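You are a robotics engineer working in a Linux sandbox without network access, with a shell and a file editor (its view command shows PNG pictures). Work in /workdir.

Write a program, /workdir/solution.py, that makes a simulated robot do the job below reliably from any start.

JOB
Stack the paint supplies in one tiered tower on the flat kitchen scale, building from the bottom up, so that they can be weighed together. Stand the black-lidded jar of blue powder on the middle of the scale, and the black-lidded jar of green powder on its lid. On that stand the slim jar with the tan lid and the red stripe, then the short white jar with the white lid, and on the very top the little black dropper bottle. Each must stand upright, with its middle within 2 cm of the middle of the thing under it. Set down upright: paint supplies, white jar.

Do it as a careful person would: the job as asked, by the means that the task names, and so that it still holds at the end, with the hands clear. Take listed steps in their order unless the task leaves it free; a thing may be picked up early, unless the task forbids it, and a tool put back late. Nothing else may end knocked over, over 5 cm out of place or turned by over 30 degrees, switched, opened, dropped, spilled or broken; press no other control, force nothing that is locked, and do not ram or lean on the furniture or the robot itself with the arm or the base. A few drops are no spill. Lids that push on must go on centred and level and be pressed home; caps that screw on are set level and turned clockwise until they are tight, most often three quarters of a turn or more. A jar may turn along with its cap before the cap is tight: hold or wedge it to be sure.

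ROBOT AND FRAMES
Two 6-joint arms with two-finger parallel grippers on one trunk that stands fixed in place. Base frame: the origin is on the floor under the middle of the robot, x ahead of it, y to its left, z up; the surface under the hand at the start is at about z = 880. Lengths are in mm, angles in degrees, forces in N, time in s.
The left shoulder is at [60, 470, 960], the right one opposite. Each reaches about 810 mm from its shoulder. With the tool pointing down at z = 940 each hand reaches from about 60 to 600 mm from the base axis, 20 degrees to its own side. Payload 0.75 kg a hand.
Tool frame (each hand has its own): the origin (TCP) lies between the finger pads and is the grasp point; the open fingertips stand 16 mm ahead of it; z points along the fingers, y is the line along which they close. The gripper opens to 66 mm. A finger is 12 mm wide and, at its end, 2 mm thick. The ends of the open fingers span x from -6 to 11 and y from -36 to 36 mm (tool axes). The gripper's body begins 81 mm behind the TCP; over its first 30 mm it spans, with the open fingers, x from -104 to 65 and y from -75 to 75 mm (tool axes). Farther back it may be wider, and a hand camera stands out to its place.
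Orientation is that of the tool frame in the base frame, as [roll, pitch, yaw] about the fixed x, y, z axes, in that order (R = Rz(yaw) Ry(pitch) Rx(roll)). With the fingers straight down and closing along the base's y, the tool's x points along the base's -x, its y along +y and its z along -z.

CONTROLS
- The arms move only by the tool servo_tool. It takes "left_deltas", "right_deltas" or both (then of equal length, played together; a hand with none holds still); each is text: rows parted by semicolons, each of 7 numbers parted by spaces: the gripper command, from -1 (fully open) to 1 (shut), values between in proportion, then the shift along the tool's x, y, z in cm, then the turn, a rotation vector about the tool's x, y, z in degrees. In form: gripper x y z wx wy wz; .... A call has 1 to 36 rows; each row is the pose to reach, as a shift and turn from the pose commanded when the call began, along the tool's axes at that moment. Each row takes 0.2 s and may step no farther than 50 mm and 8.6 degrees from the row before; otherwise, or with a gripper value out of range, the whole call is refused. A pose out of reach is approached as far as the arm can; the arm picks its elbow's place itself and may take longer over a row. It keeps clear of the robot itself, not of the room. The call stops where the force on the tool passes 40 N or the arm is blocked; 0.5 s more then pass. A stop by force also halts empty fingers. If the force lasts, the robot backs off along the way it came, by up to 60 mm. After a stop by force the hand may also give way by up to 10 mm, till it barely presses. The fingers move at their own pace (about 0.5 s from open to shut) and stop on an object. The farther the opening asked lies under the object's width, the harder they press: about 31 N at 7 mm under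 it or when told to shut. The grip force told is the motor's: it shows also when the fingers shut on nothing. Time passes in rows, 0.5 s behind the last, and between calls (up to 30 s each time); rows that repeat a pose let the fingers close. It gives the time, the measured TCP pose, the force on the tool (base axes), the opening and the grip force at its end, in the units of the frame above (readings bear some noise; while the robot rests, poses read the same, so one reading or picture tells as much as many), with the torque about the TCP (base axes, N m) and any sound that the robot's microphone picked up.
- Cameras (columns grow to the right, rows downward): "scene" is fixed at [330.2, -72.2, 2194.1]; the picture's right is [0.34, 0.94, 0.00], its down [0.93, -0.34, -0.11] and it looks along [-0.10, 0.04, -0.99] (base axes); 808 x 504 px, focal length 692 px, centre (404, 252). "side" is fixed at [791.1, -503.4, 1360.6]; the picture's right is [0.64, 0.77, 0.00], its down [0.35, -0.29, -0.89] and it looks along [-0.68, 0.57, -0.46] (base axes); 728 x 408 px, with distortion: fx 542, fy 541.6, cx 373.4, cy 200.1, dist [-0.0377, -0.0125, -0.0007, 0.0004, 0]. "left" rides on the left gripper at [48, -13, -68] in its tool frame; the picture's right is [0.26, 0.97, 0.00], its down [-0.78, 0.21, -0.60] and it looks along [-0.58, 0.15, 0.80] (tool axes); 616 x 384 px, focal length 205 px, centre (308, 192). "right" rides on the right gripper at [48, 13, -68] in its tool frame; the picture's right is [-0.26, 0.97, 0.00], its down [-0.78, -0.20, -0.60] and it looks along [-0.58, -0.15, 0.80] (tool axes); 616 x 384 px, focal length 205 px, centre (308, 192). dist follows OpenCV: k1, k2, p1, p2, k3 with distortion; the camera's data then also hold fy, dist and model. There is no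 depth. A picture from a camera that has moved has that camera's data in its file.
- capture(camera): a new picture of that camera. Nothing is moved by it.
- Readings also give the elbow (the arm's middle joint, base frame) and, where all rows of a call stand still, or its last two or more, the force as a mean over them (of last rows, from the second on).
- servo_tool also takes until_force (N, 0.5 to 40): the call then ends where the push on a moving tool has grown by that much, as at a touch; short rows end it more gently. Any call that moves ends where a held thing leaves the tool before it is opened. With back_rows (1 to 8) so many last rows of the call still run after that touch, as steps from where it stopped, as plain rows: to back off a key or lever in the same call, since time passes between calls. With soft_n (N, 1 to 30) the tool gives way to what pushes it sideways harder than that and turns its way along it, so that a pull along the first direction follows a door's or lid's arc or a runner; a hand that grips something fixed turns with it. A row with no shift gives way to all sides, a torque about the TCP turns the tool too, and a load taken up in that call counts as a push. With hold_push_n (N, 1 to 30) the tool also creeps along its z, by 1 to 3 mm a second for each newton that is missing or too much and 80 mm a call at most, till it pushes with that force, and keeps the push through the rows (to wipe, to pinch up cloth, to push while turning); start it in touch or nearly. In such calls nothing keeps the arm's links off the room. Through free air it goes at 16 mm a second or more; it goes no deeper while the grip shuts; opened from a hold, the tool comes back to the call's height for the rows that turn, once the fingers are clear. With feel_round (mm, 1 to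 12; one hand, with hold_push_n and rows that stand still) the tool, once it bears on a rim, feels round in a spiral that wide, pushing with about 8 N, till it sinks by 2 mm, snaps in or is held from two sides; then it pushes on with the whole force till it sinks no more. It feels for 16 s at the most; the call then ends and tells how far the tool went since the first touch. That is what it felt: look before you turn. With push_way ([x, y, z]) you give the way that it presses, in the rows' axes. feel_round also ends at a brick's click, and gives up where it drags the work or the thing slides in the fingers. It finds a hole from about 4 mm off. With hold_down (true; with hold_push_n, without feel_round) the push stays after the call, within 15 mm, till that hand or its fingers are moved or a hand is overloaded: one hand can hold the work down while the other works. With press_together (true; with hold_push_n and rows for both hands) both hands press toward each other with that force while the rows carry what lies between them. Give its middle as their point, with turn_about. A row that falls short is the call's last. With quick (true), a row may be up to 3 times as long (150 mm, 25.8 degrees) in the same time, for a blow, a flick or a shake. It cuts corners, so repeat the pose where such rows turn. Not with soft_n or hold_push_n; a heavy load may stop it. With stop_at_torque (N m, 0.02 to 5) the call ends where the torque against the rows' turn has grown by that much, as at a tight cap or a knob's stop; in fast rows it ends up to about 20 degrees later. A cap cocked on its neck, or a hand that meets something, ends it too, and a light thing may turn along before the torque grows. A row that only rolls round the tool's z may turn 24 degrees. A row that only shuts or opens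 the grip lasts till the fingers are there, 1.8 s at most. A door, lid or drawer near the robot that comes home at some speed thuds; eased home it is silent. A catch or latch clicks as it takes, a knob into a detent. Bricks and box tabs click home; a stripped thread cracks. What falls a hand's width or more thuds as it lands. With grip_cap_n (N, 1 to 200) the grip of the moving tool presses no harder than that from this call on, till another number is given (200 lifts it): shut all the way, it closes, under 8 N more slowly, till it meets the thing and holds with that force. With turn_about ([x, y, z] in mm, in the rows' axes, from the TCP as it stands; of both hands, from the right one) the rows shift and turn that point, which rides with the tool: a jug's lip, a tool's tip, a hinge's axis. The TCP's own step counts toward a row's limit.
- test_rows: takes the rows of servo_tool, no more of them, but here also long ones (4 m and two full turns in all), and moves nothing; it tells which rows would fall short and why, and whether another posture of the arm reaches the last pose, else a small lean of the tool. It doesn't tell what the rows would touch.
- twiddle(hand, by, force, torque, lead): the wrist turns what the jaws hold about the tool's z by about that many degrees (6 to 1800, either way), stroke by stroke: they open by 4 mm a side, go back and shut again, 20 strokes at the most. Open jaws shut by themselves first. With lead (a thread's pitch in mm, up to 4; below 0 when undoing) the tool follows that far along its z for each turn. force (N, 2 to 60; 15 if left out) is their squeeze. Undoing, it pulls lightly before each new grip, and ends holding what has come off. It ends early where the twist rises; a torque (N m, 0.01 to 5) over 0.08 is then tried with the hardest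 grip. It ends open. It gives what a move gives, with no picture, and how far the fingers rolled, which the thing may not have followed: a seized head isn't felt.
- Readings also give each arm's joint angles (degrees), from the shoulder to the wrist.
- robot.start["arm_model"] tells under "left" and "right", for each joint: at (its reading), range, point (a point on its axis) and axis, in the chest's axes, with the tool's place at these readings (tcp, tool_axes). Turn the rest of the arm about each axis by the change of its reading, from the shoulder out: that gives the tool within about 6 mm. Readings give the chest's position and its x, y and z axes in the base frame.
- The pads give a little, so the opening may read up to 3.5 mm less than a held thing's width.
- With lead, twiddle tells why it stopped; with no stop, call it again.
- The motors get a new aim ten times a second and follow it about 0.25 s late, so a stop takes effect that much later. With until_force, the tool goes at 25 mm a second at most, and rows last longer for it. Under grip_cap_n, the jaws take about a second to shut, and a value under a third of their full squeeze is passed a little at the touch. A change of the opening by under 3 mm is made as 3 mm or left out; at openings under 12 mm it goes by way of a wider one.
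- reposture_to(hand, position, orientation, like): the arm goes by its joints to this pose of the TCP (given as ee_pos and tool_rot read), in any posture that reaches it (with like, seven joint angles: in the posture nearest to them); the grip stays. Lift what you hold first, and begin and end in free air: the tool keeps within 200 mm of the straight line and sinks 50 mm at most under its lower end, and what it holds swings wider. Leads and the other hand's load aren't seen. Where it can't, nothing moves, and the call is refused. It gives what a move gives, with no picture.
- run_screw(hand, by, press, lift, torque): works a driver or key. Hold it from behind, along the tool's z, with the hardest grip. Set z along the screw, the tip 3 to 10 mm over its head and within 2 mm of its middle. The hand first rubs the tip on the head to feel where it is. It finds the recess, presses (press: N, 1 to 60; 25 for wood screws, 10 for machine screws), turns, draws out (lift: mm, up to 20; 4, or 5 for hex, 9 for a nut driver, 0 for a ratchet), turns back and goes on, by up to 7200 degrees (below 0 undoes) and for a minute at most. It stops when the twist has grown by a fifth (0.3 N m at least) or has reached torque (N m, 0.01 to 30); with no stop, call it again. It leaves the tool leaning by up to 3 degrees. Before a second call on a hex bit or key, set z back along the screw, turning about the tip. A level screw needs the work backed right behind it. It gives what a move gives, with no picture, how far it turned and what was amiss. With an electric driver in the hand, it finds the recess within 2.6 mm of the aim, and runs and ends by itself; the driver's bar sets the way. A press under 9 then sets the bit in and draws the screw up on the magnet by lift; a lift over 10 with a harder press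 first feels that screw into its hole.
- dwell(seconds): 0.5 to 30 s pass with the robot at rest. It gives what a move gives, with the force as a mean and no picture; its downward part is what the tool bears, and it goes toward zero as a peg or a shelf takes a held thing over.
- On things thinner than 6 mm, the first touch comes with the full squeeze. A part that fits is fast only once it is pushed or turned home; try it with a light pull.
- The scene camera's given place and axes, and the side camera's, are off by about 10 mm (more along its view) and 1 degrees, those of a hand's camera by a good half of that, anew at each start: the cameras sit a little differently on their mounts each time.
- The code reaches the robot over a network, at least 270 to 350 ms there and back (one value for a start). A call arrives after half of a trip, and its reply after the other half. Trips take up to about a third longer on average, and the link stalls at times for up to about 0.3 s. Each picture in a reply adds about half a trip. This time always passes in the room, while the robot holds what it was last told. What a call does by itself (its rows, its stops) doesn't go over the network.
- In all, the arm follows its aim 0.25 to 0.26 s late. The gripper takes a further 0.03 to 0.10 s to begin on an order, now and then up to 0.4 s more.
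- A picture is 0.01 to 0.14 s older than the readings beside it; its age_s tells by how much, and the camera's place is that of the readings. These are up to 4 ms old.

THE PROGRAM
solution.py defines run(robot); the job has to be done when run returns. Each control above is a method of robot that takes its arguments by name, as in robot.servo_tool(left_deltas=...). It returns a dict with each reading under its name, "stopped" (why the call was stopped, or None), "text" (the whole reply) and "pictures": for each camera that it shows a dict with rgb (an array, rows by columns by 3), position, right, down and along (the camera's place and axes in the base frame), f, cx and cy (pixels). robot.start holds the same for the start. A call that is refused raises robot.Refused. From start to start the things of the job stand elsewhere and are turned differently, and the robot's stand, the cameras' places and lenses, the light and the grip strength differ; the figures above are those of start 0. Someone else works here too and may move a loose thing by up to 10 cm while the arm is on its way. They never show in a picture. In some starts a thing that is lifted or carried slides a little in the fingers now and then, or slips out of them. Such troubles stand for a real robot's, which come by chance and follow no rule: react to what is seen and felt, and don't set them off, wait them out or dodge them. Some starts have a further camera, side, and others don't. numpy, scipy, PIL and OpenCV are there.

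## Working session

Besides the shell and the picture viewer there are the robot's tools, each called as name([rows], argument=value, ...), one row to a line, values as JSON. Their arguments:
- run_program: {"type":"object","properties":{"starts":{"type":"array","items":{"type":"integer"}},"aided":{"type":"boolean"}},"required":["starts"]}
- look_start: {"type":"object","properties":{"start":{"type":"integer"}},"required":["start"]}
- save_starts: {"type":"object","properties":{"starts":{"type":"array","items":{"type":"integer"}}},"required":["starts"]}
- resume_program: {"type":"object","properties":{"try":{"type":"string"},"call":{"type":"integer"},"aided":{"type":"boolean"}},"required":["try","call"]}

Start 0 reads:
t: 0.0
left_ee_pos: [265.2, 118.7, 1136.9]
left_tool_rot: [179.5, -0.3, 179.9]
left_wrist_force: [0.3, -0.2, 0.2]
left_moment: [0.03, 0.01, -0.02]
left_opening: 66.0
left_grasp_force: 0.0
left_joint angles: [59.7, 12.9, 0.0, 58.2, 0.0, 109.5, 59.6]
left_elbow: [123.1, 361.9, 1239.2]
right_ee_pos: [309.0, -174.1, 1136.8]
right_tool_rot: [-179.5, -0.4, -180.0]
right_wrist_force: [-0.8, -0.3, -0.4]
right_moment: [-0.02, 0.04, -0.01]
right_opening: 66.0
right_grasp_force: 0.1
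right_joint angles: [49.9, 8.3, 0.0, 64.5, 0.0, 107.8, 49.9]
right_elbow: [126.1, -392.0, 1248.1]
chest position: [0.0, 0.2, 960.2]
chest axes: [[1.0, -0.0002, 0.0], [0.0002, 1.0, 0.0], [0.0, 0.0, 1.0]]
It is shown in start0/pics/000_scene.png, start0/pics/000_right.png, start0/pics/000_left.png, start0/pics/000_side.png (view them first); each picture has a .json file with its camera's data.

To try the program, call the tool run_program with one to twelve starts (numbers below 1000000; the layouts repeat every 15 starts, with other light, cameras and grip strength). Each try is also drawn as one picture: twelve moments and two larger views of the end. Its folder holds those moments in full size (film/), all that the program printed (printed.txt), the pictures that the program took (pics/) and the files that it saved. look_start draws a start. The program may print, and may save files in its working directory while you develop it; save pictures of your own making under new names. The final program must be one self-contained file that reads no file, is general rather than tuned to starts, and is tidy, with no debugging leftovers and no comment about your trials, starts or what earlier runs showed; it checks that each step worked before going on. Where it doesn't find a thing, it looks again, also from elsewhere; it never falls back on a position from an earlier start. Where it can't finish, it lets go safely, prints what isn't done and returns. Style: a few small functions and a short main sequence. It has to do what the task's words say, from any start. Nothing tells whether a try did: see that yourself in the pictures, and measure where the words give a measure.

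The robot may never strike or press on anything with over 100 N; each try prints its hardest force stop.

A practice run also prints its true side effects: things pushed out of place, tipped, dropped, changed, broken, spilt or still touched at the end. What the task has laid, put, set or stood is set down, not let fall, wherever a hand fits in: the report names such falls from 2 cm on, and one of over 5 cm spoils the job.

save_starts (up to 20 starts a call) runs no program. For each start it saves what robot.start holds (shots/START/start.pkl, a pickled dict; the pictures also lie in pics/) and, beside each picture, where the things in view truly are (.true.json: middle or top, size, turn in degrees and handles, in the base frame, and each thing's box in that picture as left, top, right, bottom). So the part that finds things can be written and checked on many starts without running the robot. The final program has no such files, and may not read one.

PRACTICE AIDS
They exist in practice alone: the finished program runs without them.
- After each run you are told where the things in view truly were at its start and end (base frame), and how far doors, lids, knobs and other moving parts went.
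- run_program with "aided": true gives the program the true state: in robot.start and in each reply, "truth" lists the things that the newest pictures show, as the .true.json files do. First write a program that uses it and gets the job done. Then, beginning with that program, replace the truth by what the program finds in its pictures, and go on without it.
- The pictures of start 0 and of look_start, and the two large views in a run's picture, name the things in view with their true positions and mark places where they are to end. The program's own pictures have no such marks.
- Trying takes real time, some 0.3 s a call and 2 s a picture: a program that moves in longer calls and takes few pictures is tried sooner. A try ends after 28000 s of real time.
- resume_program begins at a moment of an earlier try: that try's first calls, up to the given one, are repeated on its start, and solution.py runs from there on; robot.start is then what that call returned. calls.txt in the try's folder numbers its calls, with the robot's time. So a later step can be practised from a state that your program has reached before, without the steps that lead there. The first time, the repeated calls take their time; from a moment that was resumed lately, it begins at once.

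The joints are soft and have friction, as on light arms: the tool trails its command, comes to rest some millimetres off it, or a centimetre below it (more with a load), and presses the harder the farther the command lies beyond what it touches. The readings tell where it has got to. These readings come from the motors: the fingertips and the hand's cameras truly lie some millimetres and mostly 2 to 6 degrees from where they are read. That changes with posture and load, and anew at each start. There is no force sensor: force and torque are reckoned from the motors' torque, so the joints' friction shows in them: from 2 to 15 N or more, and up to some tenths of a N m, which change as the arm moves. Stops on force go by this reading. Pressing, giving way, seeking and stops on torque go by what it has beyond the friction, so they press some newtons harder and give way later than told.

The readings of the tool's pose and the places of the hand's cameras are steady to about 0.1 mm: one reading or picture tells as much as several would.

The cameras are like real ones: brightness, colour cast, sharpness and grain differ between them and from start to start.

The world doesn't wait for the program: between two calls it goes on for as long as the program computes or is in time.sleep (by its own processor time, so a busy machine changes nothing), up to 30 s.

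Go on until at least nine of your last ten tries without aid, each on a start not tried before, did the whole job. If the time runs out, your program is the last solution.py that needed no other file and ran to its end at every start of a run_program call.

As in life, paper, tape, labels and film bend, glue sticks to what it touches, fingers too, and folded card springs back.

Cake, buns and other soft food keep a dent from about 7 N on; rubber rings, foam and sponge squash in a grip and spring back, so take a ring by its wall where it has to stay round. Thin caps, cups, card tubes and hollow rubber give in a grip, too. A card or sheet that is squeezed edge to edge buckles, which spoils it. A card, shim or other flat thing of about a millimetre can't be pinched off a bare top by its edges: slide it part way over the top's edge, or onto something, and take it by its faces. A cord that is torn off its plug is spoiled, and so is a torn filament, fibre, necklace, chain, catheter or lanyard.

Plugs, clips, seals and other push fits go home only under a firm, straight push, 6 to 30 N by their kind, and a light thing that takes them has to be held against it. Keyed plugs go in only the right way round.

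```bash
cd /workdir; ls -laR . | head -50; for f in start0/pics/*.json; do echo $f; cat $f; echo; done; nproc; free -g; python3 -c "import cv2, scipy, numpy; print(cv2.__version__, scipy.__version__, numpy.__version__)"; pip list 2>/dev/null
```

```text
.:
total 16
drwxr-xr-x  4 agent agent 4096 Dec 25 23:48 .
drwxr-xr-x 22 root  root  4096 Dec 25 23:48 ..
drwxr-xr-x  2 agent agent 4096 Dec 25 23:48 pics
drwxr-xr-x  3 agent agent 4096 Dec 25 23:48 start0

./pics:
total 8
drwxr-xr-x 2 agent agent 4096 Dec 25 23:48 .
drwxr-xr-x 4 agent agent 4096 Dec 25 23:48 ..

./start0:
total 12
drwxr-xr-x 3 agent agent 4096 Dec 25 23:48 .
drwxr-xr-x 4 agent agent 4096 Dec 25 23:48 ..
drwxr-xr-x 2 agent agent 4096 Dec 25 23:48 pics

./start0/pics:
total 1676
drwxr-xr-x 2 agent agent   4096 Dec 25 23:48 .
drwxr-xr-x 3 agent agent   4096 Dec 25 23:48 ..
-rw-r--r-- 1 agent agent    192 Jan  1  1970 000_left.json
-rw-r--r-- 1 agent agent 347967 Jan  1  1970 000_left.png
-rw-r--r-- 1 agent agent    197 Jan  1  1970 000_right.json
-rw-r--r-- 1 agent agent 286559 Jan  1  1970 000_right.png
-rw-r--r-- 1 agent agent    194 Jan  1  1970 000_scene.json
-rw-r--r-- 1 agent agent 620912 Jan  1  1970 000_scene.png
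-rw-r--r-- 1 agent agent    275 Jan  1  1970 000_side.json
-rw-r--r-- 1 agent agent 433945 Jan  1  1970 000_side.png
start0/pics/000_left.json
{"position": [218.0, 106.2, 1204.8], "right": [-0.2546, 0.967, 0.011], "down": [0.779, 0.1984, 0.5948], "along": [0.573, 0.1599, -0.8038], "f": 205.0, "cx": 308.0, "cy": 192.0, "age_s": 0.025}
start0/pics/000_right.json
{"position": [262.1, -160.4, 1205.2], "right": [0.255, 0.9669, -0.0102], "down": [0.7806, -0.1996, 0.5924], "along": [0.5707, -0.159, -0.8056], "f": 205.0, "cx": 308.0, "cy": 192.0, "age_s": 0.046}
start0/pics/000_scene.json
{"position": [330.2, -72.2, 2194.1], "right": [0.3403, 0.9403, 0.0], "down": [0.9345, -0.3382, -0.1108], "along": [-0.1042, 0.0377, -0.9938], "f": 692.4, "cx": 404.0, "cy": 252.0, "age_s": 0.12}
start0/pics/000_side.json
{"position": [791.1, -503.4, 1360.6], "right": [0.6375, 0.7705, 0.0], "down": [0.355, -0.2937, -0.8875], "along": [-0.6838, 0.5658, -0.4608], "f": 542.0, "cx": 373.4, "cy": 200.1, "fy": 541.6, "dist": [-0.0377, -0.0125, -0.0007, 0.0004, 0], "model": "radial", "age_s": 0.086}
2
               total        used        free      shared  buff/cache   available
Mem:               3           0           3           0           0           3
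Swap:              0           0           0
4.12.0 1.16.1 2.3.5
```

View /workdir/start0/pics/000_scene.png

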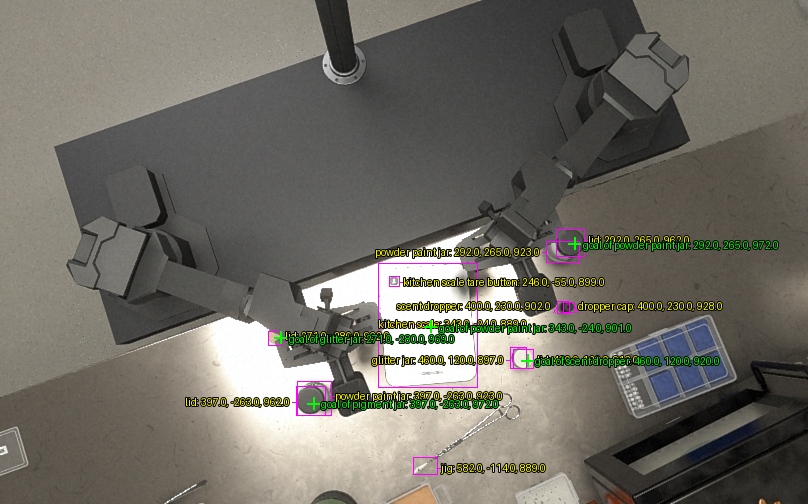

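View /workdir/start0/pics/000_side.png

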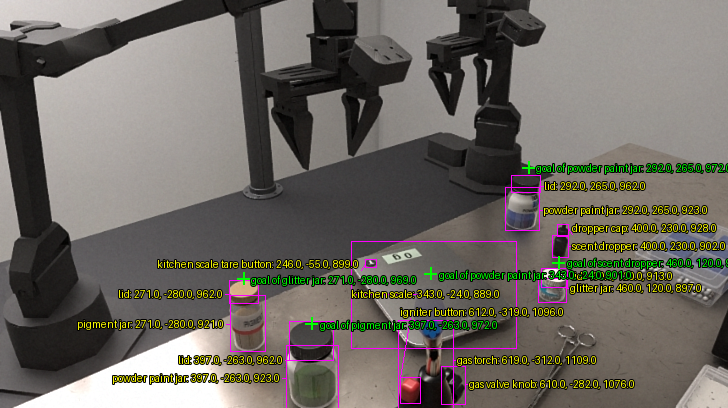

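View /workdir/start0/pics/000_left.png

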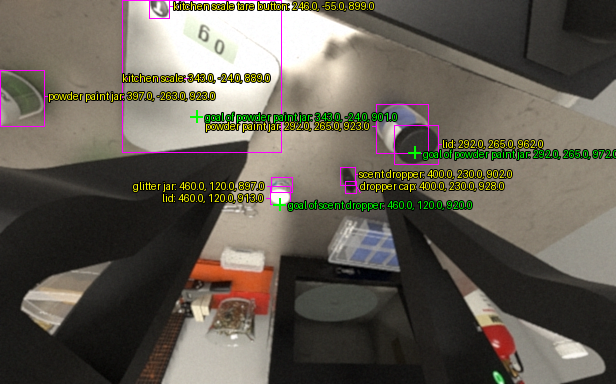

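View /workdir/start0/pics/000_right.png

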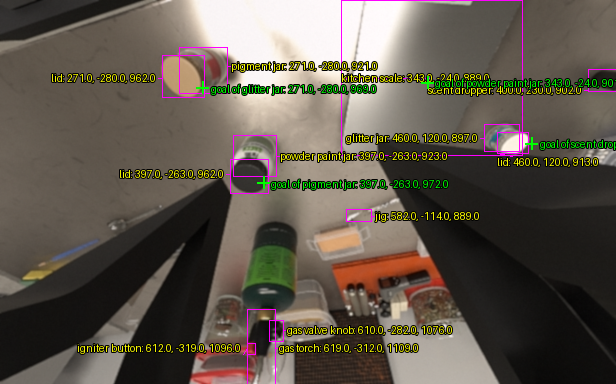

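save_starts(starts=[0,1,2,3,4,5,6,7,8,9,10,11,12,13,14,15,16,17,18,19])

```text
shots/0: start.pkl, pics/000_scene.true.json, pics/000_right.true.json, pics/000_left.true.json, pics/000_side.true.json
shots/1: start.pkl, pics/000_scene.true.json, pics/000_right.true.json, pics/000_left.true.json, pics/000_side.true.json
shots/2: start.pkl, pics/000_scene.true.json, pics/000_right.true.json, pics/000_left.true.json, pics/000_side.true.json
shots/3: start.pkl, pics/000_scene.true.json, pics/000_right.true.json, pics/000_left.true.json, pics/000_side.true.json
shots/4: start.pkl, pics/000_scene.true.json, pics/000_right.true.json, pics/000_left.true.json, pics/000_side.true.json
shots/5: start.pkl, pics/000_scene.true.json, pics/000_right.true.json, pics/000_left.true.json, pics/000_side.true.json
shots/6: start.pkl, pics/000_scene.true.json, pics/000_right.true.json, pics/000_left.true.json, pics/000_side.true.json
shots/7: start.pkl, pics/000_scene.true.json, pics/000_right.true.json, pics/000_left.true.json, pics/000_side.true.json
shots/8: start.pkl, pics/000_scene.true.json, pics/000_right.true.json, pics/000_left.true.json, pics/000_side.true.json
shots/9: start.pkl, pics/000_scene.true.json, pics/000_right.true.json, pics/000_left.true.json, pics/000_side.true.json
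shots/10: start.pkl, pics/000_scene.true.json, pics/000_right.true.json, pics/000_left.true.json, pics/000_side.true.json
shots/11: start.pkl, pics/000_scene.true.json, pics/000_right.true.json, pics/000_left.true.json, pics/000_side.true.json
shots/12: start.pkl, pics/000_scene.true.json, pics/000_right.true.json, pics/000_left.true.json, pics/000_side.true.json
shots/13: start.pkl, pics/000_scene.true.json, pics/000_right.true.json, pics/000_left.true.json, pics/000_side.true.json
shots/14: start.pkl, pics/000_scene.true.json, pics/000_right.true.json, pics/000_left.true.json, pics/000_side.true.json
shots/15: start.pkl, pics/000_scene.true.json, pics/000_right.true.json, pics/000_left.true.json, pics/000_side.true.json
shots/16: start.pkl, pics/000_scene.true.json, pics/000_right.true.json, pics/000_left.true.json, pics/000_side.true.json
shots/17: start.pkl, pics/000_scene.true.json, pics/000_right.true.json, pics/000_left.true.json, pics/000_side.true.json
shots/18: start.pkl, pics/000_scene.true.json, pics/000_right.true.json, pics/000_left.true.json, pics/000_side.true.json
shots/19: start.pkl, pics/000_scene.true.json, pics/000_right.true.json, pics/000_left.true.json, pics/000_side.true.json
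```

```bash
cd /workdir; ls -R shots/0; cat shots/0/pics/000_scene.true.json; echo; python3 -c "
import pickle
d=pickle.load(open('shots/0/start.pkl','rb'))
for k,v in d.items():
    if k=='pictures':
        for c,p in v.items(): print(c,{a:(b if a!='rgb' else b.shape) for a,b in p.items()})
    else: print(k,repr(v))
"
```

```text
shots/0:
pics
start.pkl

shots/0/pics:
000_left.json
000_left.png
000_left.true.json
000_right.json
000_right.png
000_right.true.json
000_scene.json
000_scene.png
000_scene.true.json
000_side.json
000_side.png
000_side.true.json
{"time_s": 0.0, "things": [{"name": "powder paint jar", "centre": [292.0, 265.0, 923.0], "size": [56.0, 56.0, 86.0], "yaw": 95.0, "tilt": 0, "foot_top_z": [880.0, 966.0], "box": [546, 241, 579, 262]}, {"name": "kitchen scale", "centre": [343.0, -24.0, 889.0], "size": [170.0, 220.0, 18.0], "yaw": -105.0, "tilt": 0, "foot_top_z": [880.0, 898.0], "box": [378, 263, 477, 387]}, {"name": "powder paint jar", "centre": [397.0, -263.0, 923.0], "size": [56.0, 56.0, 86.0], "yaw": -108.0, "tilt": 0, "foot_top_z": [880.0, 966.0], "box": [297, 381, 331, 415]}, {"name": "lid", "centre": [292.0, 265.0, 962.0], "size": [47.0, 47.0, 15.0], "yaw": 95.0, "tilt": 0, "foot_top_z": [954.0, 969.0], "box": [556, 229, 584, 256]}, {"name": "pigment jar", "centre": [271.0, -280.0, 921.0], "size": [40.0, 40.0, 83.0], "yaw": 112.0, "tilt": 0, "foot_top_z": [880.0, 963.0]}, {"name": "lid", "centre": [397.0, -263.0, 962.0], "size": [47.0, 47.0, 15.0], "yaw": -108.0, "tilt": 0, "foot_top_z": [954.0, 969.0], "box": [296, 386, 325, 415]}, {"name": "glitter jar", "centre": [460.0, 120.0, 897.0], "size": [39.0, 39.0, 34.0], "yaw": -90.0, "tilt": 0, "foot_top_z": [880.0, 914.0], "box": [510, 347, 526, 368]}, {"name": "lid", "centre": [271.0, -280.0, 962.0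], "size": [36.0, 36.0, 9.0], "yaw": 112.0, "tilt": 0, "foot_top_z": [957.0, 966.0], "box": [268, 331, 281, 345]}, {"name": "scent dropper", "centre": [400.0, 230.0, 902.0], "size": [22.0, 22.0, 44.0], "yaw": -90.0, "tilt": 0, "foot_top_z": [880.0, 924.0], "box": [557, 301, 569, 313]}, {"name": "lid", "centre": [460.0, 120.0, 913.0], "size": [35.0, 35.0, 9.0], "yaw": -90.0, "tilt": 0, "foot_top_z": [908.0, 917.0], "box": [513, 349, 533, 368]}, {"name": "kitchen scale tare button", "centre": [246.0, -55.0, 899.0], "handles": [[246.0, -55.0, 901.0]], "moves": "slides", "axis": [0.0, 0.0, -1.0], "now": -0.0, "shut_open": [0.0, 2.0], "box": [389, 276, 399, 286]}, {"name": "dropper cap", "centre": [400.0, 230.0, 928.0], "size": [19.0, 18.0, 18.0], "yaw": -90.0, "tilt": 0, "foot_top_z": [919.0, 938.0], "box": [563, 302, 574, 312]}, {"name": "gas valve knob", "centre": [610.0, -282.0, 1076.0], "handles": [[610.0, -281.0, 1076.0]], "moves": "turns", "axis": [-0.26, 0.97, 0.0], "pivot": [612.0, -287.0, 1076.0], "now": 90.0, "shut_open": [0.0, 180.0]}, {"name": "igniter button", "centre": [612.0, -319.0, 1096.0], "handles": [[612.0, -319.0, 1103.0]], "moves": "slides", "axis": [0.0, 0.0, -1.0], "now": -0.0, "shut_open": [0.0, 5.0]}, {"name": "gas torch", "centre": [619.0, -312.0, 1109.0], "size": [48.0, 33.0, 126.0], "yaw": -75.0, "tilt": 0, "foot_top_z": [1046.0, 1172.0]}, {"name": "jig", "centre": [582.0, -114.0, 889.0], "size": [54.0, 10.0, 20.0], "yaw": -76.0, "tilt": 3, "foot_top_z": [878.0, 901.0], "box": [413, 457, 437, 474]}]}
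stopped None
text 't: 0.0\nleft_ee_pos: [265.2, 118.7, 1136.9]\nleft_tool_rot: [179.5, -0.3, 179.9]\nleft_wrist_force: [0.3, -0.2, 0.2]\nleft_moment: [0.03, 0.01, -0.02]\nleft_opening: 66.0\nleft_grasp_force: 0.0\nleft_joint angles: [59.7, 12.9, 0.0, 58.2, 0.0, 109.5, 59.6]\nleft_elbow: [123.1, 361.9, 1239.2]\nright_ee_pos: [309.0, -174.1, 1136.8]\nright_tool_rot: [-179.5, -0.4, -180.0]\nright_wrist_force: [-0.8, -0.3, -0.4]\nright_moment: [-0.02, 0.04, -0.01]\nright_opening: 66.0\nright_grasp_force: 0.1\nright_joint angles: [49.9, 8.3, 0.0, 64.5, 0.0, 107.8, 49.9]\nright_elbow: [126.1, -392.0, 1248.1]\nchest position: [0.0, 0.2, 960.2]\nchest axes: [[1.0, -0.0002, 0.0], [0.0002, 1.0, 0.0], [0.0, 0.0, 1.0]]'
t 0.0
left_ee_pos [265.2, 118.7, 1136.9]
left_tool_rot [179.5, -0.3, 179.9]
left_wrist_force [0.3, -0.2, 0.2]
left_moment [0.03, 0.01, -0.02]
left_opening 66.0
left_grasp_force 0.0
left_joint angles [59.7, 12.9, 0.0, 58.2, 0.0, 109.5, 59.6]
left_elbow [123.1, 361.9, 1239.2]
right_ee_pos [309.0, -174.1, 1136.8]
right_tool_rot [-179.5, -0.4, -180.0]
right_wrist_force [-0.8, -0.3, -0.4]
right_moment [-0.02, 0.04, -0.01]
right_opening 66.0
right_grasp_force 0.1
right_joint angles [49.9, 8.3, 0.0, 64.5, 0.0, 107.8, 49.9]
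right_elbow [126.1, -392.0, 1248.1]
chest position [0.0, 0.2, 960.2]
chest axes [[1.0, -0.0002, 0.0], [0.0002, 1.0, 0.0], [0.0, 0.0, 1.0]]
scene {'position': array([ 330.2,  -72.2, 2194.1]), 'right': array([0.3403, 0.9403, 0.    ]), 'down': array([ 0.9345, -0.3382, -0.1108]), 'along': array([-0.1042,  0.0377, -0.9938]), 'f': 692.4, 'cx': 404.0, 'cy': 252.0, 'age_s': 0.12, 'rgb': (504, 808, 3)}
right {'position': array([ 262.1, -160.4, 1205.2]), 'right': array([ 0.255 ,  0.9669, -0.0102]), 'down': array([ 0.7806, -0.1996,  0.5924]), 'along': array([ 0.5707, -0.159 , -0.8056]), 'f': 205.0, 'cx': 308.0, 'cy': 192.0, 'age_s': 0.046, 'rgb': (384, 616, 3)}
left {'position': array([ 218. ,  106.2, 1204.8]), 'right': array([-0.2546,  0.967 ,  0.011 ]), 'down': array([0.779 , 0.1984, 0.5948]), 'along': array([ 0.573 ,  0.1599, -0.8038]), 'f': 205.0, 'cx': 308.0, 'cy': 192.0, 'age_s': 0.025, 'rgb': (384, 616, 3)}
side {'position': array([ 791.1, -503.4, 1360.6]), 'right': array([0.6375, 0.7705, 0.    ]), 'down': array([ 0.355 , -0.2937, -0.8875]), 'along': array([-0.6838,  0.5658, -0.4608]), 'f': 542.0, 'cx': 373.4, 'cy': 200.1, 'fy': 541.6, 'dist': array([-0.0377, -0.0125, -0.0007,  0.0004,  0.    ]), 'model': 'radial', 'age_s': 0.086, 'rgb': (408, 728, 3)}
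arm_model {'left': {'at': [59.72, 12.9, 0.0, 58.19, -0.02, 109.53, 59.6], 'range': [[-175.0, 175.0], [-104.0, 70.0], [0.0, 0.0], [2.0, 178.0], [-175.0, 175.0], [-105.0, 126.0], [-175.0, 175.0]], 'point': [[60.0, 470.0, -48.0], [60.0, 470.0, 0.0], [60.0, 470.0, 0.0], [123.0, 362.1, 279.1], [218.4, 198.7, 344.0], [266.1, 117.0, 376.4], [265.6, 118.0, 271.6]], 'axis': [[0.0, 0.0, -1.0], [0.8636, 0.5042, 0.0], [0.0, 0.0, 0.0], [0.8636, 0.5042, 0.0], [-0.477, 0.8169, -0.3241], [0.8635, 0.5043, 0.0003], [0.0052, -0.0094, 0.9999]], 'slides': [False, False, False, False, False, False, False], 'tcp': [265.2, 118.9, 176.7], 'tool_axes': [[-1.0, 0.0012, 0.0044], [0.0012, 1.0, 0.0094], [-0.0044, 0.0094, -0.9999]]}, 'right': {'at': [49.95, 8.32, 0.0, 64.52, 0.0, 107.84, 49.85], 'range': [[-175.0, 175.0], [-104.0, 70.0], [0.0, 0.0], [2.0, 178.0], [-175.0, 175.0], [-105.0, 126.0], [-175.0, 175.0]], 'point': [[60.0, -470.0, -48.1], [60.0, -470.0, 0.0], [60.0, -470.0, 0.0], [125.8, -391.7, 288.2], [248.8, -245.4, 347.2], [310.3, -172.3, 376.8], [309.5, -173.2, 272.0]], 'axis': [[0.0, 0.0, 1.0], [-0.7654, 0.6435, 0.0], [0.0, 0.0, 0.0], [-0.7654, 0.6435, 0.0], [0.6149, 0.7314, 0.2951], [-0.7655, 0.6435, 0.0001], [-0.0077, -0.009, -0.9999]], 'slides': [False, False, False, False, False, False, False], 'tcp': [308.8, -174.1, 177.0], 'tool_axes': [[-1.0, -0.0009, 0.0069], [-0.0009, 1.0, -0.009], [-0.0069, -0.009, -0.9999]]}}
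```

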